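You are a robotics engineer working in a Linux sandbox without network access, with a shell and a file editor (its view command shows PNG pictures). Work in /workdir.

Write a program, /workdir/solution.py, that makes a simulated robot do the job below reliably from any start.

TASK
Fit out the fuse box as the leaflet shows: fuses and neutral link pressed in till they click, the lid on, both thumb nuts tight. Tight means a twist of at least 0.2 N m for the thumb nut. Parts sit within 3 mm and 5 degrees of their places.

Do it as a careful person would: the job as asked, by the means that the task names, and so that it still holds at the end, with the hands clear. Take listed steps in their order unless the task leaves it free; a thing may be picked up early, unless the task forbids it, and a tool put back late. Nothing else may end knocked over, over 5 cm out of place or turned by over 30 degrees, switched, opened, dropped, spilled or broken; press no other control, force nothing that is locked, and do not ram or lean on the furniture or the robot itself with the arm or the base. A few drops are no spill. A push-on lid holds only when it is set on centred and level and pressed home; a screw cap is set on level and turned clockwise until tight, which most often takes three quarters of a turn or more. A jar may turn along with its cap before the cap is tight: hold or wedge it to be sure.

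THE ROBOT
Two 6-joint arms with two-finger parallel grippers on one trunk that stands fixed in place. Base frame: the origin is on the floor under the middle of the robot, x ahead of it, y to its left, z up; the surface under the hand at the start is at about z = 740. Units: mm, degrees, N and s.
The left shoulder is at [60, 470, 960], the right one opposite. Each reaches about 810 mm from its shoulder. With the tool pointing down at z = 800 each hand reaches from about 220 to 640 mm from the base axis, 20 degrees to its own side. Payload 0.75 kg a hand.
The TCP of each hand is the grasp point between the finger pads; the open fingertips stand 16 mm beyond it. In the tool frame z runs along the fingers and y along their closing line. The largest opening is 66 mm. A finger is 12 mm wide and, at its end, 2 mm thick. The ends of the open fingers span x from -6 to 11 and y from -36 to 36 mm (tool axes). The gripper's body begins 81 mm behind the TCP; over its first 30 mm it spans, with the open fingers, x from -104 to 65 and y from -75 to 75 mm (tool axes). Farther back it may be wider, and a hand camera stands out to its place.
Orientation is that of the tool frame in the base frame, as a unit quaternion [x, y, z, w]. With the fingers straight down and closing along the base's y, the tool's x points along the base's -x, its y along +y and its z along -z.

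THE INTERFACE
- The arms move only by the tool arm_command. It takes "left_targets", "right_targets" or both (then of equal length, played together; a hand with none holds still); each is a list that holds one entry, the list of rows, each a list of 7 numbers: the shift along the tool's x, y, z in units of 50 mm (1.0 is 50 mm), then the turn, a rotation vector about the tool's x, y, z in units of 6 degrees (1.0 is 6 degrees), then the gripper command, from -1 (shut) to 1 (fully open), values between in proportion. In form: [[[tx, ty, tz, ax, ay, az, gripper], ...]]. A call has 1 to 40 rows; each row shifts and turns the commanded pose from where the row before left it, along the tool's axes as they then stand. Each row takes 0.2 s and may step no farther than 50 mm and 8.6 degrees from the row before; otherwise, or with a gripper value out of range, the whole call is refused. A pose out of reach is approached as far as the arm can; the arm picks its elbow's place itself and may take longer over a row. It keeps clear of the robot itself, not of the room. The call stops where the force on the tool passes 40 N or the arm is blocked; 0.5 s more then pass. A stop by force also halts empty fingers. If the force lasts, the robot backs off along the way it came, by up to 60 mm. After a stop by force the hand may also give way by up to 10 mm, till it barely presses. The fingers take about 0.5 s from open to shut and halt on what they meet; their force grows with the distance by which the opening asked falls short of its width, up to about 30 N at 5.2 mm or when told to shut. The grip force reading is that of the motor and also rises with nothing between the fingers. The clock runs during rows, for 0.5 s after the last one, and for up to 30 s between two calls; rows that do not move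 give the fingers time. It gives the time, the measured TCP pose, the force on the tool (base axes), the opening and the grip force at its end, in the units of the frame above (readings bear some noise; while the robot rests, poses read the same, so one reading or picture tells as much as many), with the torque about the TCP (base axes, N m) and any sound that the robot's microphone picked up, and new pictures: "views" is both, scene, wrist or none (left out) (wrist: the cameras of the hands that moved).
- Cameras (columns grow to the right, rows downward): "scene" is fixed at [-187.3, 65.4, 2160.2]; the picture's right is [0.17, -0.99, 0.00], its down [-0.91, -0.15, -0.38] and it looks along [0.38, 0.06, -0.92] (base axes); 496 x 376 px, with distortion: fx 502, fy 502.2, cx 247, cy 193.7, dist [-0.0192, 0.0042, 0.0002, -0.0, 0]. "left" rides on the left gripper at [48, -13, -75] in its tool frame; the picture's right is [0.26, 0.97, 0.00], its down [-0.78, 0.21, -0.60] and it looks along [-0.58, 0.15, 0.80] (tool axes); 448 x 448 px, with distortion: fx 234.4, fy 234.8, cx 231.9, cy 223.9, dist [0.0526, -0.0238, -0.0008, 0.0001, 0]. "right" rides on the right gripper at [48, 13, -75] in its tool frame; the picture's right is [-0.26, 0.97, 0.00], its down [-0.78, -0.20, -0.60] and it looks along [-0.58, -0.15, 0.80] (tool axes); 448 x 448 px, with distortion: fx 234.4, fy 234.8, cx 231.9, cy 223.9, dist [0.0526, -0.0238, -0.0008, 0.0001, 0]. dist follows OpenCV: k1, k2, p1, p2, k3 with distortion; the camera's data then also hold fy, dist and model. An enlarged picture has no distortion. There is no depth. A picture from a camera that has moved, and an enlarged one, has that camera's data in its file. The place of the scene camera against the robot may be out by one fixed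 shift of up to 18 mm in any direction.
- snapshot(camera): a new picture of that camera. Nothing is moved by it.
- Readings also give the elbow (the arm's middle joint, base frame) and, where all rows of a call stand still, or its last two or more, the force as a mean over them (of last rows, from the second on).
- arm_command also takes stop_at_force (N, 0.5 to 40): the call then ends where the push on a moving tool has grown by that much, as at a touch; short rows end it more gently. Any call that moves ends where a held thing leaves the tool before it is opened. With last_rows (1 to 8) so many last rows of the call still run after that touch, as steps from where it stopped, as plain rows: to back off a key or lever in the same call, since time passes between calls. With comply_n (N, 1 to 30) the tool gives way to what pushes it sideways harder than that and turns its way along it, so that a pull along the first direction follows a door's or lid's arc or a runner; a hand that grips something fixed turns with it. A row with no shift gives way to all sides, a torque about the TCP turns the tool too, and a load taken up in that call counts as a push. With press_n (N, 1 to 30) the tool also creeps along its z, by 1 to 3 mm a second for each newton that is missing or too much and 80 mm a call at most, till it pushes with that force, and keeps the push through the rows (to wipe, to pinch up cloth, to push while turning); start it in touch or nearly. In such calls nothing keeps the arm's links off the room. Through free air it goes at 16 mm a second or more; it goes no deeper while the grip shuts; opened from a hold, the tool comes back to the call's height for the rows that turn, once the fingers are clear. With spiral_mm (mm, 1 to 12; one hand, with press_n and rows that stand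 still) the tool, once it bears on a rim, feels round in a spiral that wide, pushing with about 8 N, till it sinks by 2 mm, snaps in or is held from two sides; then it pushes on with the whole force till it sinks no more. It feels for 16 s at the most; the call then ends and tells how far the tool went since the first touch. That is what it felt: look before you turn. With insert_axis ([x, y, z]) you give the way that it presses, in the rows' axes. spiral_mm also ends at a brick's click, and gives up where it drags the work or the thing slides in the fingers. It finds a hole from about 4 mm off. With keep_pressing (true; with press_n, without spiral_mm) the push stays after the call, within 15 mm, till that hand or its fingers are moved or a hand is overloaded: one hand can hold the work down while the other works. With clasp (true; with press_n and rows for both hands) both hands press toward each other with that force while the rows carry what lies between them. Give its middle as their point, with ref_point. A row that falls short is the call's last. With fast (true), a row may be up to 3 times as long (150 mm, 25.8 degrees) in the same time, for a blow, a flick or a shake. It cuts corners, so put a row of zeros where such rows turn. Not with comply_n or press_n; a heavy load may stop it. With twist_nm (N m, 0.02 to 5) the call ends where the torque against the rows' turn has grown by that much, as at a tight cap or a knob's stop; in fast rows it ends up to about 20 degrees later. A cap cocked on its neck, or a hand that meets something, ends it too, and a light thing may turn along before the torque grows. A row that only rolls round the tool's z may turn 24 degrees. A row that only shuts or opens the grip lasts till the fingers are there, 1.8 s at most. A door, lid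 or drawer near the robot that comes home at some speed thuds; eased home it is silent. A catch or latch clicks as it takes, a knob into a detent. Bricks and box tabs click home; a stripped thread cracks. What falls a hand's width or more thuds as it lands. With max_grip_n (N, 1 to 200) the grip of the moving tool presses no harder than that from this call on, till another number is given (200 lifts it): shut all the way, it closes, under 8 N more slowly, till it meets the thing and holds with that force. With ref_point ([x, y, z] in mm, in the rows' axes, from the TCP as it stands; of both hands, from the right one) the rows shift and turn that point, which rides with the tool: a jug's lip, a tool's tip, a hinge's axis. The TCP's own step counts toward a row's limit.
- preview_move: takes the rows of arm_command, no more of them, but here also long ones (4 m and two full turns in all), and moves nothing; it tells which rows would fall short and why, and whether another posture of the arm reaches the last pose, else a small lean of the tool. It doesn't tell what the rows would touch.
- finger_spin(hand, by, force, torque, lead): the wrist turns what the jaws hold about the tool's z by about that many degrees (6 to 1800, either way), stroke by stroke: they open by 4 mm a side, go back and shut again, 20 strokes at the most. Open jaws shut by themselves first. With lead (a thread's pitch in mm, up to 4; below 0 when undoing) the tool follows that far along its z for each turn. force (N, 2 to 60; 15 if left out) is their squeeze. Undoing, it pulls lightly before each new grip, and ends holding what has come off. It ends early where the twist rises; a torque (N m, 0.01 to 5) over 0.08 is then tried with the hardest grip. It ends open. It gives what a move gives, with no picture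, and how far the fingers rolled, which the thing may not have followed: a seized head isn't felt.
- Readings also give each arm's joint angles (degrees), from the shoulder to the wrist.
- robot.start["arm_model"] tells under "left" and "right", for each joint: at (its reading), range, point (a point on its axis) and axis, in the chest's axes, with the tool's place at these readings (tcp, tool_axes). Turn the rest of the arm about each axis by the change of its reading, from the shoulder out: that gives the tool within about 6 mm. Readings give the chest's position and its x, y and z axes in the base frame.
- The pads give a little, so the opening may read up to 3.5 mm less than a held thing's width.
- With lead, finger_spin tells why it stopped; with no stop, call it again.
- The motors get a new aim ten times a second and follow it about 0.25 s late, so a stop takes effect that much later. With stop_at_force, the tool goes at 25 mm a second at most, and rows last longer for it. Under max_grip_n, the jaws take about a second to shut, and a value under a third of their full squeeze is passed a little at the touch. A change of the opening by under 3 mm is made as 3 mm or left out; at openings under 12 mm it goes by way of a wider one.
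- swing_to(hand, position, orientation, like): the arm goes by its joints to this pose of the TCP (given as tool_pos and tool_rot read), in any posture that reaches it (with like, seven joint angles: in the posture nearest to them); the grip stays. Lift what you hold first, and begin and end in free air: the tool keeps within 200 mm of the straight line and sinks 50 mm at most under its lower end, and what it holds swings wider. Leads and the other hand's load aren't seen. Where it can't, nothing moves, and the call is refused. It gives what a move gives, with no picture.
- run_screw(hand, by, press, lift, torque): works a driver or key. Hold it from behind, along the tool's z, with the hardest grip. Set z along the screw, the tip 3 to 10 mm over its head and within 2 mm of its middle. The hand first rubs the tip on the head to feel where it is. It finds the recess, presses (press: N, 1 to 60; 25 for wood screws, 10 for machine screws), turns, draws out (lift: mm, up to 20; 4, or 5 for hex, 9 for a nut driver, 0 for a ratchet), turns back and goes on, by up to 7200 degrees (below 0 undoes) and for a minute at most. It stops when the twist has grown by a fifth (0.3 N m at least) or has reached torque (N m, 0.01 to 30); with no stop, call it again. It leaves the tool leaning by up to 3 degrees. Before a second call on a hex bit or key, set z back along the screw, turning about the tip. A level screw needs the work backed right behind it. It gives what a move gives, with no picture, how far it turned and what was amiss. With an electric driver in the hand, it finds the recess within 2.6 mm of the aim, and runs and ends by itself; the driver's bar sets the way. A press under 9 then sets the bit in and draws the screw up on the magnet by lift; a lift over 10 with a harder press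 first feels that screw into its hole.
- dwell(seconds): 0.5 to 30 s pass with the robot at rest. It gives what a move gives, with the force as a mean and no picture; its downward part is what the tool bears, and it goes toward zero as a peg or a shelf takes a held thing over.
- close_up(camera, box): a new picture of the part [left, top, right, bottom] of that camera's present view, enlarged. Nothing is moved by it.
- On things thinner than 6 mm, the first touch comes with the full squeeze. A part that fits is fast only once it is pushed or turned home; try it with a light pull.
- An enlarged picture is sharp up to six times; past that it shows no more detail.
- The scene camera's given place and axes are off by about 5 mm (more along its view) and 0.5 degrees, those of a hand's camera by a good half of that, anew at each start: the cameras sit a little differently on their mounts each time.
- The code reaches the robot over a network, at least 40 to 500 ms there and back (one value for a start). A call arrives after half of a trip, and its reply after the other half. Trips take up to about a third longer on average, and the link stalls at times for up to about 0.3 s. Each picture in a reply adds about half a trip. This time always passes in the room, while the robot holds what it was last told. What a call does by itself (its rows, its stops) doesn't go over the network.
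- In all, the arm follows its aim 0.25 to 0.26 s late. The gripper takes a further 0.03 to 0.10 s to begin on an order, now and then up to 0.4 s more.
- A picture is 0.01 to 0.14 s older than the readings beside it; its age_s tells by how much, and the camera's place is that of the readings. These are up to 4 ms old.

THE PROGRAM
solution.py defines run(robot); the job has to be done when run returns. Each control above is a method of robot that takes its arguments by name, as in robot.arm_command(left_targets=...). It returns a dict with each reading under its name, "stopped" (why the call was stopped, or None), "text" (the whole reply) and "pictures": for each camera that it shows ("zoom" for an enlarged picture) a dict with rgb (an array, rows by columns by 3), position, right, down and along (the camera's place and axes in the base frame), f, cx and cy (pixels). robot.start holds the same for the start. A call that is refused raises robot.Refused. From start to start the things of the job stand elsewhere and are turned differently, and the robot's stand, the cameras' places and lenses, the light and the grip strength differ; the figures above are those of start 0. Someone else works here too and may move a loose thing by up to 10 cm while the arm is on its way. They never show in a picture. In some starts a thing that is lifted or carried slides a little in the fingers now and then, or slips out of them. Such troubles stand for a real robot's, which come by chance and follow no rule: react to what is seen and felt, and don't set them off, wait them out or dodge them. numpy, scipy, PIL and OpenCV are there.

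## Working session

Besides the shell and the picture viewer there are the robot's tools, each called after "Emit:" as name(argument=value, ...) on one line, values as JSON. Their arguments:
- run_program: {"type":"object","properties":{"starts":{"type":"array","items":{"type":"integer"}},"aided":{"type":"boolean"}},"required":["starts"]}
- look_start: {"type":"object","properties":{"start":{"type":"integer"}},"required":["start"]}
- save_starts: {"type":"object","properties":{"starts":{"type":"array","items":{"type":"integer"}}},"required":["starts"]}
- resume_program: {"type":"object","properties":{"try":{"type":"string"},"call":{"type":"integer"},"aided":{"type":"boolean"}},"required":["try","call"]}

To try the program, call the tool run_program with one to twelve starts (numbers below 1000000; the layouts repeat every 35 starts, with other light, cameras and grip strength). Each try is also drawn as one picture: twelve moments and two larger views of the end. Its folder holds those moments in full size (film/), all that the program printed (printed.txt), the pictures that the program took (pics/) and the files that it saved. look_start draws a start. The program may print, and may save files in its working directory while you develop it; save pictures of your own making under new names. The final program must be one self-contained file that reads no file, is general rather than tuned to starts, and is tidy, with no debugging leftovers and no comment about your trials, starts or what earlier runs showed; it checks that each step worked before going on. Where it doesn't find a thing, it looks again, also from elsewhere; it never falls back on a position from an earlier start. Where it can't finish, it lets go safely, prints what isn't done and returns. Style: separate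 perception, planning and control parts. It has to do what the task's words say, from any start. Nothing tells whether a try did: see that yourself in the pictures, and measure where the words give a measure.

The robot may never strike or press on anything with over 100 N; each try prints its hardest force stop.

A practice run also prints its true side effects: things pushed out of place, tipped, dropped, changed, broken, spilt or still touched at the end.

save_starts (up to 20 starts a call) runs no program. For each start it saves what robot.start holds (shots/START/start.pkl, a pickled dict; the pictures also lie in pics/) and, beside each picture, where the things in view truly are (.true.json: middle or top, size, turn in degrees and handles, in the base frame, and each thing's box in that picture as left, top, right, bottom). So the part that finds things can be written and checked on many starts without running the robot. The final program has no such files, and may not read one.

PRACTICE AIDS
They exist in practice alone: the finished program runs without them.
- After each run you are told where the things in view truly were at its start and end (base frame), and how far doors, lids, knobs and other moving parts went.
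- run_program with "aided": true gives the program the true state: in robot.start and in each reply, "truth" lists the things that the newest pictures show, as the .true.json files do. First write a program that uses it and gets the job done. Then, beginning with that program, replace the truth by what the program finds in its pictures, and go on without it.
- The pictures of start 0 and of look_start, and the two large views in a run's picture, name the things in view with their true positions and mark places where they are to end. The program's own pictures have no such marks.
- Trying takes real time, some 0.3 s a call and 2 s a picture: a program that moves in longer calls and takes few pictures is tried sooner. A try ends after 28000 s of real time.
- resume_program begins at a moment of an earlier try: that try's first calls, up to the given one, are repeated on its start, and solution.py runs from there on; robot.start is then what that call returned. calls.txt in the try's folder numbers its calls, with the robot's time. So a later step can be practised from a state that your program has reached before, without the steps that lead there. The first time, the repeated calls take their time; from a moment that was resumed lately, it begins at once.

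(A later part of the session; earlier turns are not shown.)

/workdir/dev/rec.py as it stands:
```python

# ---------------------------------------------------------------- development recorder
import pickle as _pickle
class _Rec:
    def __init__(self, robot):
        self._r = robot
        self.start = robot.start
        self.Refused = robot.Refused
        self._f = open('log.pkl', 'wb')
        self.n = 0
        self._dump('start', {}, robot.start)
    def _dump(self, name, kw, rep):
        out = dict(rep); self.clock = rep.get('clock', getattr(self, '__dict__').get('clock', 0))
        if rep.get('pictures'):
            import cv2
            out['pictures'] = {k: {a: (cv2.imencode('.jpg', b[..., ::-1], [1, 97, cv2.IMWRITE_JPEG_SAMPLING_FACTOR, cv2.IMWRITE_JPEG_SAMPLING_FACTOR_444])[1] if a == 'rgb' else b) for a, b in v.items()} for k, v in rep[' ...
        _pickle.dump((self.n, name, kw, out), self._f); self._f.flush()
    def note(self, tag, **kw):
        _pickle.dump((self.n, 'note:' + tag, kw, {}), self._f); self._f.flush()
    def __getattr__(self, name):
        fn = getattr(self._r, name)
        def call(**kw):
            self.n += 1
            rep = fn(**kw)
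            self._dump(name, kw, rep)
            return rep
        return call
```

```bash
cd /workdir; ls; wc -l src/*; cat dev/build.sh; cat dev/cfg.json; ls runs | tail -8
```

```text
dev
pics
runs
shots
solution.py
src
start0
tmp
   169 src/10_geometry.py
   131 src/20_shapes.py
   161 src/25_kinds.py
   259 src/30_vision.py
   139 src/35_plan_view.py
    79 src/40_kinematics.py
   253 src/50_world.py
   309 src/55_planner.py
   120 src/60_drive.py
   115 src/65_hand.py
   488 src/70_job.py
  2223 total
#!/bin/bash
cd /workdir
if [ "$1" = dev ]; then cat src/*.py dev/rec.py dev/harness.py > solution.py; else cat src/*.py > solution.py; fi
python3 -c "exec(open('solution.py').read())" && wc -l solution.py
{}
018_start0
018_start1
018_start2
018_start8
019_start3
019_start4
019_start5
019_start6
```

```bash
cd /workdir; cat src/10_geometry.py src/20_shapes.py src/25_kinds.py
```

```text
import contextlib
import itertools

import cv2
import numpy as np
from scipy.linalg import block_diag
from scipy.optimize import linear_sum_assignment
from scipy.spatial import ConvexHull
from scipy.spatial.transform import Rotation


# =====================================================================================
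# Geometry. Lengths in mm, angles in degrees; a pose is a 4 x 4 matrix.
# =====================================================================================

RAD = np.pi / 180
EX, EY, EZ = np.eye(3)
TABLE_Z = 740.0


def unit(v):
    v = np.asarray(v, float)
    return v / np.maximum(np.linalg.norm(v, axis=-1, keepdims=True), 1e-12)


def rot(vector):
    """Rotation matrix of a rotation vector."""
    return cv2.Rodrigues(np.asarray(vector, float) * RAD)[0]


def rotvec(matrix):
    return Rotation.from_matrix(matrix).as_rotvec(degrees=True)


def pose(place=(0, 0, 0), axes=None):
    T = np.eye(4)
    T[:3, 3] = place
    if axes is not None:
        T[:3, :3] = axes
    return T


def turn(x=0.0, y=0.0, z=0.0):
    return pose(axes=rot((x, y, z)))


def shift(x=0.0, y=0.0, z=0.0):
    return pose((x, y, z))


def inv(T):
    return pose(-T[:3, :3].T @ T[:3, 3], T[:3, :3].T)


def apply(T, points):
    return np.asarray(points, float) @ T[:3, :3].T + T[:3, 3]


def nudge(T, d):
    """T shifted by d[:3] and turned by d[3:] about its own origin, both in the outer axes."""
    moved = np.array(T, float)
    moved[..., :3, :3] = rot(d[3:]) @ moved[..., :3, :3]
    moved[..., :3, 3] += d[:3]
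    return moved


def between(A, B):
    """The nudge that takes pose A to pose B."""
    return np.r_[B[:3, 3] - A[:3, 3], rotvec(B[:3, :3] @ A[:3, :3].T)]


def skew(v):
    return np.array([[0, -v[2], v[1]], [v[2], 0, -v[0]], [-v[1], v[0], 0]])


def reframe(R):
    """Maps a nudge into other axes."""
    return np.kron(np.eye(2), R)


def lever(arm):
    """Maps a nudge of a body to the nudge of a point that rides on it at the end of arm."""
    M = np.eye(6)
    M[:3, 3:] = -skew(arm) * RAD
    return M


def spread(*sigmas):
    """Covariance of a nudge from six standard deviations, or from one for shifts and one for turns."""
    return np.diag(np.square(np.repeat(sigmas, 6 // len(sigmas))).astype(float))


def angle(u, v):
    return np.degrees(np.arccos(np.clip(unit(u) @ unit(v), -1, 1)))


def heading(T):
    return np.degrees(np.arctan2(T[1, 0], T[0, 0]))


class Solid:
    """A convex body of one colour. Its edges are rows of (start, end, normal, other normal)."""

    def __init__(self, points, colour, weight=1.0):
        points = np.asarray(points, float)
        hull = ConvexHull(points)
        self.colour, self.weight, self.clear = np.array(colour, float), weight, False
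        self.points = points[hull.vertices]
        planes = hull.equations
        same = np.abs(planes[:, None] - planes[None]).max(axis=2) < 1e-4
        self.planes = planes[np.unique(same.argmax(axis=1))]
        self.edges = np.array([
            [*points[np.intersect1d(hull.simplices[a], hull.simplices[b])], planes[a, :3], planes[b, :3]]
            for a, near in enumerate(hull.neighbors) for b in near if a < b and not same[a, b]])

    def distance(self, points):
        """At least how far points lie outside; below zero inside."""
        return (points @ self.planes[:, :3].T + self.planes[:, 3]).max(axis=-1)

    def skin(self, pitch):
        """The corners, and points about a pitch apart all over the surface."""
        points = [self.points]
        for a, b, c in self.points[ConvexHull(self.points).simplices]:
            count = int(3 * max(map(np.linalg.norm, (b - a, c - a, c - b))) / pitch) + 1
            u, v = np.array([(i, j) for i in range(count + 1) for j in range(count + 1 - i)]).T[..., None] / count
            points.append(a + u * (b - a) + v * (c - a))
        points = np.vstack(points)
        first = np.unique(np.round(points / pitch), axis=0, return_index=True)[1]
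        return points[np.union1d(first, np.arange(len(self.points)))]


def block(x, y, z, colour, weight=1.0):
    """A cuboid; each extent is a pair of bounds or a half width."""
    bounds = [(-v, v) if np.isscalar(v) else v for v in (x, y, z)]
    return Solid(list(itertools.product(*bounds)), colour, weight)


def prism(outline, z, colour, weight=1.0):
    return Solid([(x, y, h) for x, y in outline for h in z], colour, weight)


def ring(x, y, radius, sides=20, phase=0.0):
    a = np.arange(sides) * 2 * np.pi / sides + phase * RAD
    return np.c_[x + radius * np.cos(a), y + radius * np.sin(a)]


def lathe(x, y, profile, colour, weight=1.0, sides=20):
    """An upright round body from (height, radius) pairs."""
    return Solid([(*p, z) for z, radius in profile for p in ring(x, y, radius, sides)], colour, weight)


class Shape:
    """A rigid set of solids, with points sampled along their edges."""

    def __init__(self, solids, pitch=2.0):
        self.solids = solids
        self.points = np.vstack([s.points for s in solids])
        self.low, self.high = self.points.min(axis=0), self.points.max(axis=0)
        self.centre = (self.low + self.high) / 2
        self.radius = np.linalg.norm(self.high - self.low) / 2
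        rows = []
        for solid in solids:
            for start, end, first, second in solid.edges if solid.weight else ():
                count = max(1, int(np.linalg.norm(end - start) / pitch))
                rows += [np.r_[start + (end - start) * (k + 0.5) / count, unit(end - start), first, second,
                               solid.weight, k == 0] for k in range(count)]
        rows = np.reshape(rows, (-1, 14))
        self.sample, self.tangent, self.first, self.second = np.split(rows[:, :12], 4, axis=1)
        self.weight, self.edge = rows[:, 12], np.cumsum(rows[:, 13]).astype(int)


# =====================================================================================
# What the things look like. In the box's frame x points to the wall with the two narrow
# notches, y toward L1 and z up from the table. A part's origin is under its middle.
# =====================================================================================

GREY, FLOOR, CERAMIC = (140, 141, 136), (125, 122, 114), (200, 197, 186)
BRASS, COPPER, STEEL = (215, 185, 80), (185, 110, 55), (190, 190, 190)
WHITE, METAL, BLUE, BLACK = (205, 203, 195), (155, 155, 155), (40, 85, 175), (38, 38, 40)
RED, YELLOW, GREEN, ORANGE = (165, 30, 32), (195, 175, 35), (45, 150, 60), (230, 130, 30)
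WOOD, SMOKE, FINGER = (110, 75, 35), (150, 162, 168), (45, 45, 47)

SIGNS = (-1, 1)
WAYS = (72.0, 24.0, -24.0, -72.0)
GUIDES = (48.0, 0.0, -48.0)
POSTS = ((80.0, 90.0), (-80.0, -90.0))
WALL_TOP, LID_HEIGHT, STUD_TOP = 35.9, 54.0, 97.3
RACK_SLOTS = (45.0, 0.0, -45.0)


def span(sign, low, high):
    return sorted((sign * low, sign * high))


def bar(x, section, colour, weight=1.0):
    """A body along x from its cross-section, given as (y, z) pairs."""
    return Solid([(end, y, z) for end in x for y, z in section], colour, weight)


def box_shape():
    solids = [block(91.1, 102.1, (0, 6), FLOOR, 0)]
    for s in SIGNS:
        solids += [block(95, span(s, 102.1, 106), (0, WALL_TOP), GREY),
                   block(span(s, 91.1, 95), 102.1, (0, 10), GREY),
                   block((-95, -91.1), span(s, 22.6, 102.1), (10, WALL_TOP), GREY)]
        solids += [block((x - 10.7, x + 10.7), span(s, 106, 123.3), (0, 4.5), GREY, 0.4) for x in (-60, 60)]
    solids += [block((91.1, 95), y, (10, WALL_TOP), GREY) for y in ((-102.1, -48.7), (-19.3, 15.3), (44.7, 102.1))]
    for y in WAYS:
        solids.append(block(41.8, (y - 14.8, y + 14.8), (6, 15.2), CERAMIC))
        for s in SIGNS:
            solids += [block(span(s, 49.2, 66.8), (y - 7.8, y + 7.8), (6, 29.7), BRASS),
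                       prism(ring(s * 58, y, 4.3, 6, 30), (29.7, 29.9), (115, 100, 85)),
                       block(span(s, 38.9, 49.2), (y - 5.8, y + 5.8), (15.2, 18.5), COPPER)]
            jaw = ((3.4, 15.2), (6.4, 15.2), (6.4, 42.6), (5.5, 42.6), (3.4, 38.9))
            solids += [bar(span(s, 29.65, 38.9), [(y + t * a, z) for a, z in jaw], COPPER) for t in SIGNS]
    for y, s in itertools.product(GUIDES, SIGNS):
        cheek = ((1.9, 6), (4.95, 6), (4.95, 27.9), (1.9, 24.2))
        solids += [bar(span(s, 35.1, 44.55), [(y + t * a, z) for a, z in cheek], GREY, 0.5) for t in SIGNS]
        solids.append(block(span(s, 44.55, 46.8), (y - 4.95, y + 4.95), (6, 27.9), GREY, 0.5))
        if y:
            solids += [lathe(s * 58, y, ((6, 5.5), (29.9, 5.5)), (150, 151, 147), 0.4),
                       lathe(s * 58, y, ((29.9, 3.05), (40.9, 3.05), (43.1, 1.75)), (165, 166, 162), 0.4, 14)]
    for x, y in POSTS:
        solids += [lathe(x, y, ((6, 6.6), (84.7, 6.6)), (150, 151, 147)),
                   lathe(x, y, ((84.7, 2.7), (94.5, 2.7), (STUD_TOP, 2.0)), STEEL, 0.6, 14)]
    return Shape(solids, 2.5)


def blades(start):
    section = [(t * y, z) for t in SIGNS for y, z in ((3, 23.9), (3, 11), (2, 8.9))]
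    return [bar(span(s, start, 39), section, WHITE) for s in SIGNS]


def fuse_shape():
    solids = [block(23.4, 14.1, (0.2, 39.8), WHITE), *blades(27.9)]
    for s in SIGNS:
        solids += [block(span(s, 23.4, 27.9), 14.5, (0, 39.8), METAL),
                   block(span(s, 24.7, 26.5), 7, (39.8, 47.8), METAL, 0.6)]
    return Shape(solids, 1.2)


def link_shape():
    return Shape([block(27.2, 10.8, (0.3, 25.7), BLUE), block(21.8, 6.8, (25.7, 47.7), BLUE), *blades(27.2)], 1.2)


def grommet_shape(half):
    flange = ((8.8, 0), (8.8, 25.5), (3.55, 25.5), (2.45, 23), (2.45, 2.5), (3.55, 0))
    solids = [bar((-half, half), [(s * y, z) for y, z in flange], BLACK) for s in SIGNS]
    return Shape([*solids, block(half - 5, 2.4, (0, 25.5), BLACK)], 1.0)


def partition_shape():
    """Its faces mirror their surroundings at a slant, so that its lower edge is hardly to be trusted."""
    shape = Shape([block(44, 1.5, (0, 66), ORANGE)], 1.2)
    shape.weight = np.interp(shape.sample[:, 2], (0, 15), (0.15, 1.0))
    return shape


def cover_shape(colour):
    holes = [lathe(x, 0, ((7, 3.5), (7.1, 3.5)), (50, 50, 35), 1.0, 14) for x in (-48, 48)]
    return Shape([block(82, 10, (0, 7), colour), block(21.7, 5.7, (7, 23.8), colour, 0.6), *holes], 1.2)


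def nut_shape():
    return Shape([lathe(0, 0, ((7.7, 13.5), (20, 13.5)), RED, 1.0, 28), lathe(0, 0, ((0, 7), (7.7, 7)), RED, 0.3),
                  lathe(0, 0, ((20, 3.1), (20.1, 3.1)), (45, 15, 15), 1.0, 14)], 1.2)


def lid_shape():
    top = LID_HEIGHT
    solids = [block(94.9, 105.9, (0, top), SMOKE, 0.5), block(7.4, 34.7, (top, 76), WHITE)]
    solids[0].clear = True
    for radius, lift, colour in ((24.2, 0.1, (65, 65, 60)), (19.0, 0.2, (215, 195, 45))):
        corners = [(radius, 0), (-radius / 2, 0.81 * radius), (-radius / 2, -0.81 * radius)]
        solids.append(prism(np.array(corners) - (50.8, 0), (top, top + lift), colour, 2.0))
    for x, y in POSTS:
        solids += [lathe(x, y, ((top, 7.5), (top + 0.1, 7.5)), (200, 202, 200), 1.5),
                   lathe(x, y, ((top, 4.5), (top + 0.2, 4.5)), (120, 130, 140), 2.0, 16)]
    return Shape(solids, 1.6)


def rack_shape():
    rails = [block(33.7, span(s, 2, 8.9) + np.array(y), (6, 21.8), (100, 65, 28)) for y in RACK_SLOTS for s in SIGNS]
    return Shape([block(33.7, 61.8, (0, 6), WOOD), *rails], 2.0)


def finger_shape(gap):
    """Both fingers in the tool's frame. Only their fronts are true enough to be fitted."""
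    sections = ((16, -0.45, 9.5, -0.4, 0.5), (-25, -14.8, 17.7, 3.4, 18.5), (-38, -20, 21, 4.5, 24),
                (-52, -25, 30, 6, 26), (-66, -25, 28, 7, 25))
    solids = [Solid([(x, s * (gap / 2 + y), z) for z, x0, x1, y0, y1 in part for x in (x0, x1) for y in (y0, y1)],
                    FINGER, weight)
              for s in SIGNS for part, weight in ((sections[:2], 1), (sections[1:3], 0), (sections[2:], 0))]
    shape = Shape(solids, 1.0)
    shape.weight = np.where(shape.sample[:, 2] > -23, shape.weight, 1e-6)
    return shape


def leaflet_shape():
    return Shape([Solid([(x + t, y, z) for x, z in ((0, 0), (134, 265)) for t in (0, 3) for y in (-210, 210)], WHITE)], 4.0)


# =====================================================================================
# The kinds of things: how they lie, how they are found and held, and where they belong.
# =====================================================================================

TIP = np.array([3.5, 0.0, 16.0])


class Grip:
    """The tool's pose in a thing's frame and the width between the fingers. Only a grip that fits may
    be used to put the thing into the box."""

    def __init__(self, T, width, cost, fits):
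        self.pose, self.width, self.cost, self.fits = T, width, cost, fits
        self.to_take, self.to_leave = min(width + 14, 66), min(max(width + 7, 14), 66)


def pinch(axis, width, tips, leans, way_in=-EZ, cost=0.0, fits=True, tip=TIP):
    """Grips that close along an axis with the fingertips at given points, leaning about that axis."""
    grips = []
    for point, lean, sign in itertools.product(tips, leans, SIGNS):
        z = rot(lean * axis) @ way_in
        R = np.c_[np.cross(sign * axis, z), sign * axis, z]
        grips.append(Grip(pose(point - R @ tip, R), width, cost, fits))
    return grips


class Kind:
    """mark is a patch to look for: its colour's name, its middle, its radius and how far off it may seem.
    rests are turns that leave the thing lying on a table, each with the headings to be told apart.
    twins are the headings at which it is the same again; after a flip it only looks much the same.
    Its weight is in N."""

    def __init__(self, name, shape, mark, rests, grips=(), twins=(0, 180), flips=(), weight=0.0):
        self.name, self.shape, self.grips, self.flips, self.weight = name, shape, grips, flips, weight
        self.colour, self.mark, self.mark_radius, self.slack = mark
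        self.twins = [turn(z=a) for a in twins]
        self.hull = Solid(shape.points, GREY).skin(shape.radius / 6)
        self.rests = [(self.grounded(T), headings) for T, headings in rests]

    def grounded(self, T):
        """The pose raised or lowered till the thing just touches the plane z = 0."""
        return shift(z=-apply(T, self.shape.points)[:, 2].min()) @ T

    def settled(self, T):
        """The pose on the table that a thing falls into from T."""
        ups = [(rest @ twin)[2, :3] for rest, _ in self.rests for twin in self.twins]
        up = T[:3, :3] @ max(ups, key=lambda up: up @ T[2, :3])
        return shift(z=TABLE_Z) @ self.grounded(nudge(T, np.r_[0, 0, 0, unit(np.cross(up, EZ)) * angle(up, EZ)]))


UPRIGHT, ON_SIDE, UPSIDE_DOWN = turn(), turn(x=90), turn(x=180)
HALF_ROUND, ALL_ROUND, FACING = range(0, 180, 12), range(0, 360, 12), range(-30, 31, 5)
LEANS = (-50, -40, -30, -20, -10, 0, 10, 20, 30, 40, 50)


def sideways(width, height):
    """Grips from foot to top on a thing that lies on its side."""
    return [grip for s in SIGNS for x in (0, -10, 10)
            for grip in pinch(EZ, width, [(x, 0, height)], np.sign(s * x) * np.arange(30, 51, 5) if x else LEANS,
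                              s * EY, 2.5 if x else 1.0, False)]


def endways(width, y, z, leans, cost):
    """Grips on the two ends of a thing, beside its blades. At a lean of 90 they come straight at its side."""
    return [grip for s in SIGNS for grip in pinch(-s * EX, width, [(0, s * y, z)], leans, cost=cost, fits=False)]


def grommet_kind(name, half):
    return Kind(name, grommet_shape(half), ("black", (0, 0, 13), 12, 12), [(UPRIGHT, HALF_ROUND)],
                pinch(EY, 17.9, [(0, 0, 13)], LEANS) + pinch(EY, 17.9, [(0, 0, 18)], LEANS, cost=1.5)
                + pinch(EX, 2 * half, [(0, 0, 12)], LEANS[1::2], cost=3.0, fits=False))


def cover_kind(name, colour):
    return Kind(name + " cover", cover_shape(colour), (name, (0, 0, 12), 35, 24), [(UPRIGHT, range(0, 180, 5))],
                pinch(EX, 43.4, [(0, 0, 12)], LEANS) + pinch(EY, 11.4, [(0, 0, 12)], LEANS)
                + pinch(EY, 11.4, [(-14, 0, 12), (14, 0, 12)], LEANS, cost=2.0))


BOX = Kind("fuse box", box_shape(), ("brown", (0, 0, 30), 55, 40), [(UPRIGHT, FACING)])
LEAFLET = Kind("leaflet", leaflet_shape(), ("pale", (40, 0, 80), 70, 130), [(UPRIGHT, FACING)])
RACK = Kind("rack", rack_shape(), ("brown", (0, 0, 25), 35, 25), [(UPRIGHT, FACING)])
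WIDE_GROMMET, NARROW_GROMMET = grommet_kind("wide grommet", 27), grommet_kind("narrow grommet", 19)
FUSE = Kind("fuse", fuse_shape(), ("pale", (0, 0, 20), 16, 12),
            [(UPRIGHT, HALF_ROUND), (ON_SIDE, ALL_ROUND), (UPSIDE_DOWN, ())],
            pinch(EY, 28.2, [(0, 0, 23)], LEANS) + pinch(EY, 28.2, [(0, 0, 28)], LEANS, cost=1.0) + sideways(39.6, 20)
            + endways(55.8, 5.5, 28.5, (40, 45, 50), 0.0) + endways(55.8, 8, 24, [70], 3.0)
            + endways(55.8, 8, 13, [110], 3.0) + endways(55.8, 7, 8, (120, 130, 140), 3.0),
            flips=[shift(z=40) @ UPSIDE_DOWN])
LINK = Kind("neutral link", link_shape(), ("blue", (0, 0, 22), 16, 9), [(UPRIGHT, HALF_ROUND), (ON_SIDE, ALL_ROUND)],
            pinch(EY, 13.6, [(0, 0, 31)], LEANS) + pinch(EX, 43.6, [(0, 0, 35)], (*LEANS, -45, 45), cost=0.5)
            + sideways(47.4, 24) + endways(43.6, 0, 36, (60, 75, 90), 1.0) + endways(54.4, 6, 6.5, (120, 130, 140), 4.0))
PARTITION = Kind("partition", partition_shape(), ("brown", (0, 0, 33), 25, 12),
                 [(ON_SIDE, HALF_ROUND)], pinch(EY, 3, [(0, 0, 53)], LEANS)
                 + pinch(EY, 3, [(-15, 0, 53), (15, 0, 53)], LEANS, cost=1.0)
                 + pinch(EY, 3, [(-28, 0, 51), (28, 0, 51)], (*LEANS, -60, 60), cost=2.0, fits=False))
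GREEN_COVER, YELLOW_COVER = cover_kind("green", GREEN), cover_kind("yellow", YELLOW)
LID = Kind("lid", lid_shape(), ("yellow", (-51, 0, LID_HEIGHT), 8, 4), [(UPRIGHT, range(0, 360, 5))],
           pinch(EX, 15, [(0, 0, 61)], LEANS[1:-1]), twins=[0], weight=3.0)
NUT_WIDTH = 27.0
NUT = Kind("thumb nut", nut_shape(), ("red", (0, 0, 14), 9, 4), [(UPRIGHT, [0])],
           [grip for axis in (rot(a * EZ) @ EY for a in range(0, 180, 30))
            for grip in pinch(axis, NUT_WIDTH, [(0, 0, 5)], [0], tip=TIP * EZ)
            + pinch(axis, NUT_WIDTH, [(0, 0, 10)], (-45, -30, -15, 15, 30, 45), cost=1.0, fits=False)], range(0, 360, 30))


class Seat:
    """A place in the box for one thing. entry is how high above it the thing first has to fit. half is half
    the length of what goes in, where that fits closely from end to end."""

    DIP = 8.0

    def __init__(self, name, kind, T, entry, presses=(12, 24, 31), half=0.0, clicks=False):
        self.name, self.kind, self.pose, self.entry, self.presses = name, kind, T, entry, presses
        self.half, self.clicks = half, clicks

    def receives(self, T, aim):
        """Whether a thing at a pose from the seat's is inside the mouth with both ends, as it was aimed to be."""
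        reach = self.half or min(self.kind.shape.high[0], 48)
        ends = np.array([(-reach, 0, 0), (reach, 0, 0)])
        offsets = apply(T, ends) - ends
        return np.abs(offsets[:, :2]).max() < 3.2 and offsets[:, 2].max() < max(aim[2, 3] + 4, self.entry - 9)

    @staticmethod
    def holds(T, share=1.0):
        """Whether a thing at a pose from the seat's is within a share of the tolerance."""
        miss = between(np.eye(4), T)
        return np.linalg.norm(miss[:3]) < 3 * share and np.linalg.norm(miss[3:]) < 5 * share

    def way_in(self, end, sway):
        """Poses, from the seat's, that lead the thing into the mouth. A close fit goes in by the corner at one
        end, which is then drawn up against its side of the mouth. A loose one sways on its way down."""
        if not self.half:
            phases, heights = np.linspace(0, 4 * np.pi, 17), np.linspace(5, -9, 17)
            return [shift(end * sway * np.sin(phase), 0.5 * sway * np.sin(phase / 2), self.entry + height)
                    for phase, height in zip(phases, heights)][::1 if sway else 4]
        slant, beyond = np.degrees(np.arcsin(self.DIP / 2 / self.half)), 2 + 0.5 * sway
        keys = ((0, -3, 5, 1), (4, -3, 1.5 - self.DIP, 1), (8, beyond, 1 - self.DIP, 1), (10, beyond, 1 - self.DIP, 1),
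                (14, beyond, -3 - self.DIP, 0.5), (18, 0, -7 - self.DIP, 0))
        rows, *columns = np.transpose(keys)
        return [shift(end * (self.half + x), 0, self.entry + z) @ turn(y=end * slant * share) @ shift(-end * self.half)
                for x, z, share in np.transpose([np.interp(np.arange(19), rows, column) for column in columns])]


ACROSS, FIRMLY = turn(z=90), (26, 32, 37, 42)
LID_SEAT = Seat("lid", LID, shift(z=WALL_TOP), 12.5)
STEPS = (
    [Seat("far left grommet", NARROW_GROMMET, shift(93.05, 30, 10) @ ACROSS, 26, FIRMLY, half=14),
     Seat("far right grommet", NARROW_GROMMET, shift(93.05, -34, 10) @ ACROSS, 26, FIRMLY, half=14),
     Seat("near grommet", WIDE_GROMMET, shift(-93.05, 0, 10) @ ACROSS, 26, FIRMLY, half=22)],
    [*(Seat(f"fuse L{k + 1}", FUSE, shift(0, y, 15.2), 27.5, FIRMLY, clicks=True) for k, y in enumerate(WAYS[:3])),
     Seat("neutral link", LINK, shift(0, WAYS[3], 15.2), 27.5, FIRMLY, clicks=True)],
    [Seat(f"partition {k + 1}", PARTITION, shift(0, y, 6), 22, half=44) for k, y in enumerate(GUIDES)],
    [Seat("green cover", GREEN_COVER, shift(58, 0, 29.9) @ ACROSS, 13.2),
     Seat("yellow cover", YELLOW_COVER, shift(-58, 0, 29.9) @ ACROSS, 13.2)],
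    [LID_SEAT],
    [Seat(name + " thumb nut", NUT, shift(x, y, WALL_TOP + LID_HEIGHT), STUD_TOP - WALL_TOP - LID_HEIGHT)
     for name, (x, y) in zip(("far", "near"), POSTS)],
)
```

```bash
cd /workdir; cat src/30_vision.py src/35_plan_view.py
```

```text
# =====================================================================================
# Perception, first layer: fitting the edges of a known shape to a picture.
# Poses in this layer are given in the camera's frame (x right, y down, z along).
# =====================================================================================

TABLE_COLOUR = np.array([100.0, 122.0, 148.0])
DARK_FLOOR = 14.0
VEIL = 2.3  # how much a clear lid weakens the contrasts behind it
SHARED_ERROR = 0.35  # the part of an edge point's variance that all points of its edge have in common


class View:
    """A picture without distortion, with the pose that its camera was reported to have."""

    def __init__(self, picture):
        rgb = np.ascontiguousarray(picture["rgb"])
        self.f = float(picture["f"])
        self.middle = np.array([picture["cx"], picture["cy"]]) - 0.5
        if picture.get("dist") is not None:
            lens = np.array([[self.f, 0, self.middle[0]], [0, picture["fy"], self.middle[1]], [0, 0, 1]])
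            ideal = lens.copy()
            ideal[1, 1] = self.f
            maps = cv2.initUndistortRectifyMap(lens, np.array(picture["dist"], float), None, ideal,
                                               rgb.shape[1::-1], cv2.CV_32FC1)
            rgb = cv2.remap(rgb, *maps, cv2.INTER_CUBIC, borderMode=cv2.BORDER_REPLICATE)
        self.rgb = rgb
        self.size = np.array(rgb.shape[1::-1])
        axes = np.c_[picture["right"], picture["down"], picture["along"]]
        self.pose = pose(picture["position"], Rotation.from_matrix(axes).as_matrix())
        self.hidden = np.zeros(rgb.shape[:2], bool)
        self._blurred = {}

    def project(self, points):
        return points[..., :2] / np.maximum(points[..., 2:], 1.0) * self.f + self.middle

    def rays(self, pixels):
        pixels = np.asarray(pixels, float)
        return np.concatenate([(pixels - self.middle) / self.f, np.ones(pixels.shape[:-1] + (1,))], axis=-1)

    def shows(self, pixels, margin=3):
        return np.all((pixels >= margin) & (pixels < self.size - margin), axis=-1)

    def blurred(self, sigma):
        if sigma not in self._blurred:
            self._blurred[sigma] = cv2.GaussianBlur(self.rgb.astype(np.float32), (0, 0), sigma)
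        return self._blurred[sigma]

    def colours(self, pixels, sigma=0.7):
        """Colours at a two-dimensional array of pixels."""
        return cv2.remap(self.blurred(sigma), pixels.astype(np.float32), None, cv2.INTER_LINEAR,
                         borderMode=cv2.BORDER_REPLICATE)


def cast(view, bodies, pixels):
    """What the rays through pixels meet first among (shape, pose) pairs: depth, normal, colour, body, and
    whether it is veiled. They pass through the clear solids of all but the first."""
    rays = view.rays(pixels)
    depth, veil = np.full((2, len(rays)), np.inf)
    normal = np.zeros((len(rays), 3))
    colour = np.tile(TABLE_COLOUR, (len(rays), 1))
    owner = np.full(len(rays), -1)
    for index, (shape, T) in enumerate(bodies):
        origin, local = inv(T)[:3, 3], rays @ T[:3, :3]
        aim = shape.centre - origin
        near = np.flatnonzero(np.linalg.norm(np.cross(unit(local), aim), axis=1) < shape.radius)
        for solid in shape.solids if len(near) else ():
            corners = apply(T, solid.points)
            if corners[:, 2].max() < 1:
                continue
            chosen = near
            if corners[:, 2].min() > 1:
                outline = view.project(corners)
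                chosen = near[np.all((pixels[near] >= outline.min(axis=0))
                                     & (pixels[near] <= outline.max(axis=0)), axis=1)]
                if not len(chosen):
                    continue
            slope = local[chosen] @ solid.planes[:, :3].T
            slope[np.abs(slope) < 1e-12] = 1e-12
            reach = -(solid.planes[:, :3] @ origin + solid.planes[:, 3]) / slope
            entries = np.where(slope < 0, reach, -np.inf)
            enter, leave = entries.max(axis=1), np.where(slope > 0, reach, np.inf).min(axis=1)
            hit = (enter < leave) & (enter > 0) & (enter < depth[chosen])
            rows = chosen[hit]
            if solid.clear and index > 0:
                veil[rows] = enter[hit]
                continue
            depth[rows], colour[rows], owner[rows] = enter[hit], solid.colour, index
            normal[rows] = solid.planes[entries[hit].argmax(axis=1), :3] @ T[:3, :3].T
    return depth, normal, colour, owner, veil < depth


class Outline:
    """The edge points of a shape that a camera should see, with the contrast expected across each."""

    def __init__(self, view, shape, T, others=(), limit=900, known_ground=True):
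        points = apply(T, shape.sample)
        first = np.sum(shape.first @ T[:3, :3].T * points, axis=1) < 0
        second = np.sum(shape.second @ T[:3, :3].T * points, axis=1) < 0
        sharp = np.sum(shape.first * shape.second, axis=1) < 0.85
        keep = ((first != second) | (first & sharp)) & (points[:, 2] > 15) & view.shows(view.project(points))
        index = np.flatnonzero(keep)
        if len(index) > 2 * limit:
            index = index[np.linspace(0, len(index) - 1, 2 * limit).astype(int)]
        self.view, self.point, self.tangent = view, shape.sample[index], shape.tangent[index]
        points, pixels, across = self.place(T)
        depth, normal, colour, owner, veiled = (
            a.reshape(3, len(index), *a.shape[1:]) for a in
            cast(view, [(shape, T), *others], np.vstack([pixels, pixels - 1.2 * across, pixels + 1.2 * across])))
        self.contrast = np.log(colour[2] + DARK_FLOOR) - np.log(colour[1] + DARK_FLOOR)
        crease = np.linalg.norm(normal[2] - normal[1], axis=1) > 0.5
        change = np.abs(self.contrast).max(axis=1) > 0.02
        in_front = (owner[1:] > 0) & (depth[1:] < points[:, 2] - 0.5)
        seen = (depth[0] > points[:, 2] - 0.4) & (crease | change) & ~in_front.any(axis=0)
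        open_ground = (owner[1:] < 0).any(axis=0)
        if not known_ground:
            self.contrast[open_ground] = 0
        self.weight = shape.weight[index] * np.where(change | open_ground, 1.0, 0.35)
        chosen = np.flatnonzero(seen)
        if len(chosen) > limit:
            chosen = chosen[np.linspace(0, len(chosen) - 1, limit).astype(int)]
        self.index = index[chosen]
        self.point, self.tangent = self.point[chosen], self.tangent[chosen]
        self.contrast, self.weight = self.contrast[chosen], self.weight[chosen]
        self.gain = np.where(veiled[0, chosen], VEIL, 1.0)

    def __len__(self):
        return len(self.point)

    def place(self, T):
        """The points in the camera's frame, their pixels and the picture's direction across the edge."""
        points = apply(T, self.point)
        pixels = self.view.project(points)
        along = unit(self.view.project(points + 0.1 * self.tangent @ T[:3, :3].T) - pixels)
        return points, pixels, along[:, ::-1] * (1, -1)

    def jacobian(self, T):
        """How far each point moves across its edge, in pixels, for a nudge of the shape."""
        points, _, across = self.place(T)
        slope = np.c_[across, -np.sum(across * points[:, :2], axis=1) / points[:, 2]] * self.view.f / points[:, 2:]
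        return np.c_[slope, np.cross(points - T[:3, 3], slope) * RAD]

    def likeness(self, steps):
        """From 0 to 1: how well colour steps (points by candidates by 3) agree with the expected ones."""
        def split(v):
            grey = v.mean(axis=-1, keepdims=True)
            return np.concatenate([grey, 1.3 * (v - grey)], axis=-1)

        steps, wanted = split(steps * self.gain[:, None, None]), split(self.contrast)[:, None]
        size, wanted_size = np.linalg.norm(steps, axis=-1), np.linalg.norm(wanted, axis=-1)
        agreement = np.sum(steps * wanted, axis=-1) / np.maximum(size * wanted_size, 1e-6)
        trust = np.clip((wanted_size - 0.25) / 0.45, 0, 1)
        needed = 0.1 + 0.15 * wanted_size
        return size ** 2 / (size ** 2 + needed ** 2) * (1 - trust + trust * np.clip(agreement + 0.15, 0, 1))

    def measure(self, T, reach):
        """For each point the offset to the best edge within reach pixels, and that edge's quality."""
        _, pixels, across = self.place(T)
        span = int(np.ceil(reach)) + 3
        offsets = np.arange(-span, span + 1)
        line = pixels[:, None] + offsets[None, :, None] * across[:, None]
        along = (across[:, ::-1] * (1, -1))[:, None]
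        profile = sum(self.view.colours(line + k * along) for k in (-2, -1, 0, 1, 2)) / 5
        logs = np.log(profile + DARK_FLOOR)
        likeness = self.likeness(logs[:, 4:] - logs[:, :-4])
        slope = np.linalg.norm(profile[:, 2:] - profile[:, :-2], axis=2)
        before, here, after = slope[:, :-2], slope[:, 1:-1], slope[:, 2:]
        peak = (here >= before) & (here > after)
        where = offsets[2:-2] + 0.5 * (before - after) / np.minimum(before - 2 * here + after, -1e-6)
        where = np.where(peak, where, offsets[2:-2])
        quality = likeness * peak * self.view.shows(line[:, 2:-2], 1)
        best = np.argmax(quality * np.exp(-0.5 * (where / (0.7 * reach)) ** 2), axis=1)
        rows = np.arange(len(best))
        return where[rows, best], quality[rows, best]

    def support(self, T, tolerance=1.5):
        """The share of the outline that the picture confirms."""
        if len(self) < 8:
            return 0.0
        offset, quality = self.measure(T, 2 * tolerance)
        return float(np.average(quality * np.exp(-0.5 * (offset / tolerance) ** 2), weights=self.weight))

    def vote(self, T, moves, sigma):
        """Coarse support for each of many sets of pixel moves (sets by points by 2)."""
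        _, pixels, across = self.place(T)
        pixels = (pixels + moves).transpose(1, 0, 2)
        step = (1.3 * sigma * across)[:, None]
        steps = (np.log(self.view.colours(pixels + step, sigma) + DARK_FLOOR)
                 - np.log(self.view.colours(pixels - step, sigma) + DARK_FLOOR))
        return self.weight @ (self.likeness(steps) * self.view.shows(pixels, 0)) / self.weight.sum()


class Fit:
    """A fitted pose with the number of edge points in sight and the share of them that is confirmed.
    The picture's own say about a nudge from that pose is given as information and pull. Its merit is
    its support, less something for having strayed from the guess."""

    def __init__(self, T, count, support=0.0, information=np.zeros((6, 6)), pull=np.zeros(6), strayed=0.0):
        self.pose, self.count, self.support, self.information, self.pull = T, count, support, information, pull
        self.merit = support - min(0.008 * strayed, 0.12)


def refine(view, shape, T, guess, covariance, others=(), reaches=(7, 5, 4, 3, 2.5, 2), known_ground=True):
    """Pulls the shape's edges onto the picture's, from pose T, held to a guess of the given covariance."""
    prior = np.linalg.inv(covariance)
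    for count, reach in enumerate(reaches):
        if count % 2 == 0:
            outline = Outline(view, shape, T, others, known_ground=known_ground)
            if len(outline) < 8:
                return Fit(T, len(outline))
        offset, quality = outline.measure(T, reach)
        J, strayed = outline.jacobian(T), between(guess, T)
        edge = shape.edge[outline.index]
        share = outline.weight / (1 + SHARED_ERROR * np.bincount(edge, quality)[edge])
        base = quality * share * min(2.0, 150 / share.sum())
        step = np.zeros(6)
        for scale in (reach, 0.5 * reach, 0.3 * reach, 0.3 * reach):
            weight = base / (1 + ((offset - J @ step) / scale) ** 2) ** 2 / max(1.0, 0.4 * reach) ** 2
            information = J.T * weight @ J
            step = np.linalg.solve(information + prior, J.T @ (weight * offset) - prior @ strayed)
        T = nudge(T, step)
    return Fit(T, len(outline), outline.support(T), information, J.T @ (weight * (offset - J @ step)),
               (strayed + step) @ prior @ (strayed + step))


def search(view, shape, guess, covariance, others=(), known_ground=True, keep=3):
    """Finds a shape near a guess: tries many poses that the covariance allows, then refines the best few."""
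    rng = np.random.default_rng(0)
    outline = Outline(view, shape, guess, others, 160, known_ground)
    if len(outline) < 8:
        return Fit(guess, len(outline))
    root = np.linalg.cholesky(covariance)
    pixels = outline.place(guess)[1]

    def score(draws, sigma):
        nudges = draws @ root.T
        turns = Rotation.from_rotvec(nudges[:, 3:], degrees=True).as_matrix()
        points = (outline.point @ guess[:3, :3].T) @ turns.transpose(0, 2, 1) + (guess[:3, 3] + nudges[:, :3])[:, None]
        return outline.vote(guess, view.project(points) - pixels, sigma) - 0.002 * np.sum(draws ** 2, axis=1)

    moves = outline.jacobian(guess) @ root
    gains, modes = np.linalg.eigh(moves.T @ moves / len(moves))
    gains = np.sqrt(np.maximum(gains, 1e-9))
    starts = [guess]
    if gains.max() > 1.5:
        sigma = float(np.clip(np.round(gains.max() / 5), 2, 5))
        draws = np.vstack([np.zeros(6), rng.normal(size=(2500, 6)) * np.where(gains > sigma, 1.3, 0.3) @ modes.T])
        for grain in (sigma, max(2.0, sigma - 2)):
            leaders = draws[np.argsort(-score(draws, grain))[:40]]
            jitter = rng.normal(size=(40, 25, 6)) * np.minimum(0.6, 0.8 * grain / gains) @ modes.T
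            draws = np.vstack([leaders, (leaders[:, None] + jitter).reshape(-1, 6)])
        draws, starts = draws[np.argsort(-score(draws, 2.0))], []
        while len(draws) and len(starts) < keep:
            starts.append(nudge(guess, root @ draws[0]))
            draws = draws[np.linalg.norm((draws - draws[0]) @ modes * gains, axis=1) > 4]
    fits = [refine(view, shape, T, guess, covariance, others, known_ground=known_ground) for T in starts]
    most = max(1, *(fit.count for fit in fits))
    return max(fits, key=lambda fit: fit.merit - fit.support * max(0.0, 0.8 - fit.count / most))


# =====================================================================================
# Perception, second layer: finding things on the table by their colours and outlines.
# =====================================================================================

AREA_LOW, AREA_HIGH = np.array([170.0, -520.0]), np.array([820.0, 800.0])
FAIR_MATCH, GOOD_MATCH = 0.3, 0.5


def top_view(views):
    """Joins pictures from one viewpoint, the best last, into one that looks straight down. Its pixels
    are millimetres on the table: columns run along -y and rows along -x."""
    eye = views[0].pose[:3, 3]
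    rows, columns = (AREA_HIGH - AREA_LOW).astype(int)
    top = View(dict(rgb=np.zeros((rows, columns, 3), np.uint8), f=eye[2] - TABLE_Z, position=eye, right=-EY, down=-EX,
                    along=-EZ, cx=AREA_HIGH[1] - eye[1] + 0.5, cy=AREA_HIGH[0] - eye[0] + 0.5))
    rays = top.rays(np.dstack(np.meshgrid(np.arange(columns), np.arange(rows)))) @ top.pose[:3, :3].T
    picture = np.zeros((rows, columns, 3), np.float32)
    top.covered = np.zeros((rows, columns), bool)
    for view in views:
        local = rays @ view.pose[:3, :3]
        pixels = view.project(1000 * local)
        inside = view.shows(pixels, 1) & (local[..., 2] > 0)
        inside &= cv2.remap(view.hidden.astype(np.uint8), pixels.astype(np.float32), None, cv2.INTER_NEAREST) == 0
        warped = cv2.remap(view.rgb, pixels.astype(np.float32), None, cv2.INTER_CUBIC).astype(np.float32)
        shared = inside & top.covered
        if shared.sum() > 1000:
            warped *= picture[shared].mean(axis=0) / warped[shared].mean(axis=0)
        picture[inside] = warped[inside]
        top.covered |= inside
    top.rgb = np.clip(picture, 0, 255).astype(np.uint8)
    return top


def colour_names(rgb):
    """The name of the colour of each pixel of a picture in which the table has its usual colour."""
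    rgb = np.asarray(rgb, np.float32)
    hue, saturation, value = np.moveaxis(cv2.cvtColor(rgb.reshape(-1, 1, 3), cv2.COLOR_RGB2HSV).reshape(rgb.shape), -1, 0)
    cold = (hue > 175) & (hue < 260)
    strong = saturation > 0.27
    return np.select([value < np.interp(saturation, (0.15, 0.3, 0.5, 0.55), (82, 58, 50, 0)), cold & (saturation > 0.58), cold & (saturation > 0.19),
                      strong & ((hue < 11) | (hue > 330)), strong & (hue < 39), strong & (hue < 75), strong & (hue <= 175)],
                     ["black", "blue", "table", "red", "brown", "yellow", "green"], "pale")


def silhouette(view, bodies, margin=0):
    """Mask of the pixels that (shape, pose) pairs cover."""
    mask = np.zeros(view.size[::-1], np.uint8)
    for shape, T in bodies:
        for solid in shape.solids:
            corners = apply(T, solid.points)
            if corners[:, 2].max() > 1:
                pixels = np.clip(view.project(corners), -2e4, 2e4).round().astype(np.int32)
                cv2.fillConvexPoly(mask, cv2.convexHull(pixels), 1)
    return cv2.dilate(mask, disc(margin)) > 0


def disc(radius):
    return cv2.getStructuringElement(cv2.MORPH_ELLIPSE, (2 * int(radius) + 1,) * 2)


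class Finder:
    """Looks for things in a top view. Poses are given in the base frame, as that view has it."""

    def __init__(self, top):
        self.top, self.into = top, inv(top.pose)
        seen = top.rgb[top.covered].astype(float)
        blueness = seen[:, 2] / (seen[:, 0] + DARK_FLOOR)
        table = np.median(seen[(blueness >= np.median(blueness)) & (seen.sum(axis=1) > 120)], axis=0)
        self.names = np.where(top.covered, colour_names(top.blurred(1.0) * (TABLE_COLOUR / table)), "")
        bare = cv2.morphologyEx((self.names == "table").astype(np.uint8), cv2.MORPH_OPEN, disc(8))
        self.table = np.zeros_like(bare)
        if bare.any():
            cv2.fillConvexPoly(self.table, cv2.convexHull(cv2.findNonZero(bare)), 1)

    def patches(self, kind, known, count):
        """Middles of the strongest patches of a kind's colour that the known bodies don't account for."""
        mask = (self.names == kind.colour) & (self.table > 0) & ~silhouette(self.top, known, 2)
        small = cv2.resize(mask.astype(np.float32), None, fx=0.25, fy=0.25, interpolation=cv2.INTER_AREA)
        sigma = kind.mark_radius / 4
        strength = cv2.GaussianBlur(small, (0, 0), sigma) - cv2.GaussianBlur(small, (0, 0), 2.5 * sigma)
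        peaks = np.argwhere((strength == cv2.dilate(strength, disc(sigma + 1))) & (strength > 0.1 * strength.max())
                            & (strength > 0.003))
        return 4.0 * peaks[np.argsort(-strength[tuple(peaks.T)])[:count], ::-1] + 1.5

    def fill(self, kind, T, known):
        """How far the pixels that the thing should cover have the colours that it should show."""
        rows, columns = np.nonzero(silhouette(self.top, [(kind.shape, T)])[::2, ::2] & self.top.covered[::2, ::2])
        colours, owner = cast(self.top, [(kind.shape, T), *known], 2.0 * np.c_[columns, rows])[2:4]
        if np.sum(owner == 0) < 20:
            return 0.0
        due, seen = colour_names(colours[owner == 0]), self.names[2 * rows, 2 * columns][owner == 0]
        return (np.mean(seen == due) + np.sum((seen == due) & (due == kind.colour)) / max(1, np.sum(due == kind.colour))) / 2

    def identify(self, kind, pixel, known):
        """The score, from 0 to 1, and the pose of the best match for a thing whose mark is near a pixel."""
        ray = self.top.pose[:3, :3] @ self.top.rays(pixel)
        eye = self.top.pose[:3, 3]
        grain = 2.0 if kind.slack < 20 else 4.0
        steps = np.arange(-kind.slack, kind.slack + 1, grain)
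        moves = np.array(list(itertools.product(steps, steps)))
        trials = []
        for rest, headings in kind.rests:
            for yaw in headings:
                T = shift(z=TABLE_Z) @ turn(z=yaw) @ rest
                mark = apply(T, kind.mark)
                T = self.into @ pose(eye + ray * (mark[2] - eye[2]) / ray[2] - mark) @ T
                outline = Outline(self.top, kind.shape, T, limit=140)
                if len(outline) >= 8:
                    votes = outline.vote(T, moves[:, None], grain)
                    trials.append((votes.max(), shift(*moves[votes.argmax()]) @ T))
        best = (0.0, None)
        for _, T in sorted(trials, key=lambda trial: -trial[0])[:4]:
            fit = search(self.top, kind.shape, T, spread(grain, grain, 1, 0.3, 0.3, 4), known, keep=1)
            best = max(best, (fit.support * self.fill(kind, fit.pose, known), fit.pose), key=lambda pair: pair[0])
        return best

    def find(self, kinds, bodies):
        """Looks for one thing for each entry of kinds, all of one colour, among known (shape, pose) bodies.
        Gives a pose or None for each."""
        known = [(shape, self.into @ T) for shape, T in bodies]
        matches, taken = [], np.zeros(self.names.shape, bool)
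        for pixel in self.patches(kinds[0], known, len(kinds) + 4):
            if taken[int(pixel[1]), int(pixel[0])]:
                continue
            match = {kind: self.identify(kind, pixel, known) for kind in dict.fromkeys(kinds)}
            best = max(match, key=lambda kind: match[kind][0])
            if match[best][0] > FAIR_MATCH:
                matches.append(match)
                taken |= silhouette(self.top, [(best.shape, match[best][1])], 3)
            if sum(max(score for score, _ in m.values()) > GOOD_MATCH for m in matches) >= len(kinds):
                break
        poses = [None] * len(kinds)
        scores = np.reshape([[match[kind][0] for kind in kinds] for match in matches], (-1, len(kinds)))
        for row, column in zip(*linear_sum_assignment(scores, maximize=True)):
            if scores[row, column] > FAIR_MATCH:
                poses[column] = self.top.pose @ matches[row][kinds[column]][1]
        return poses
```

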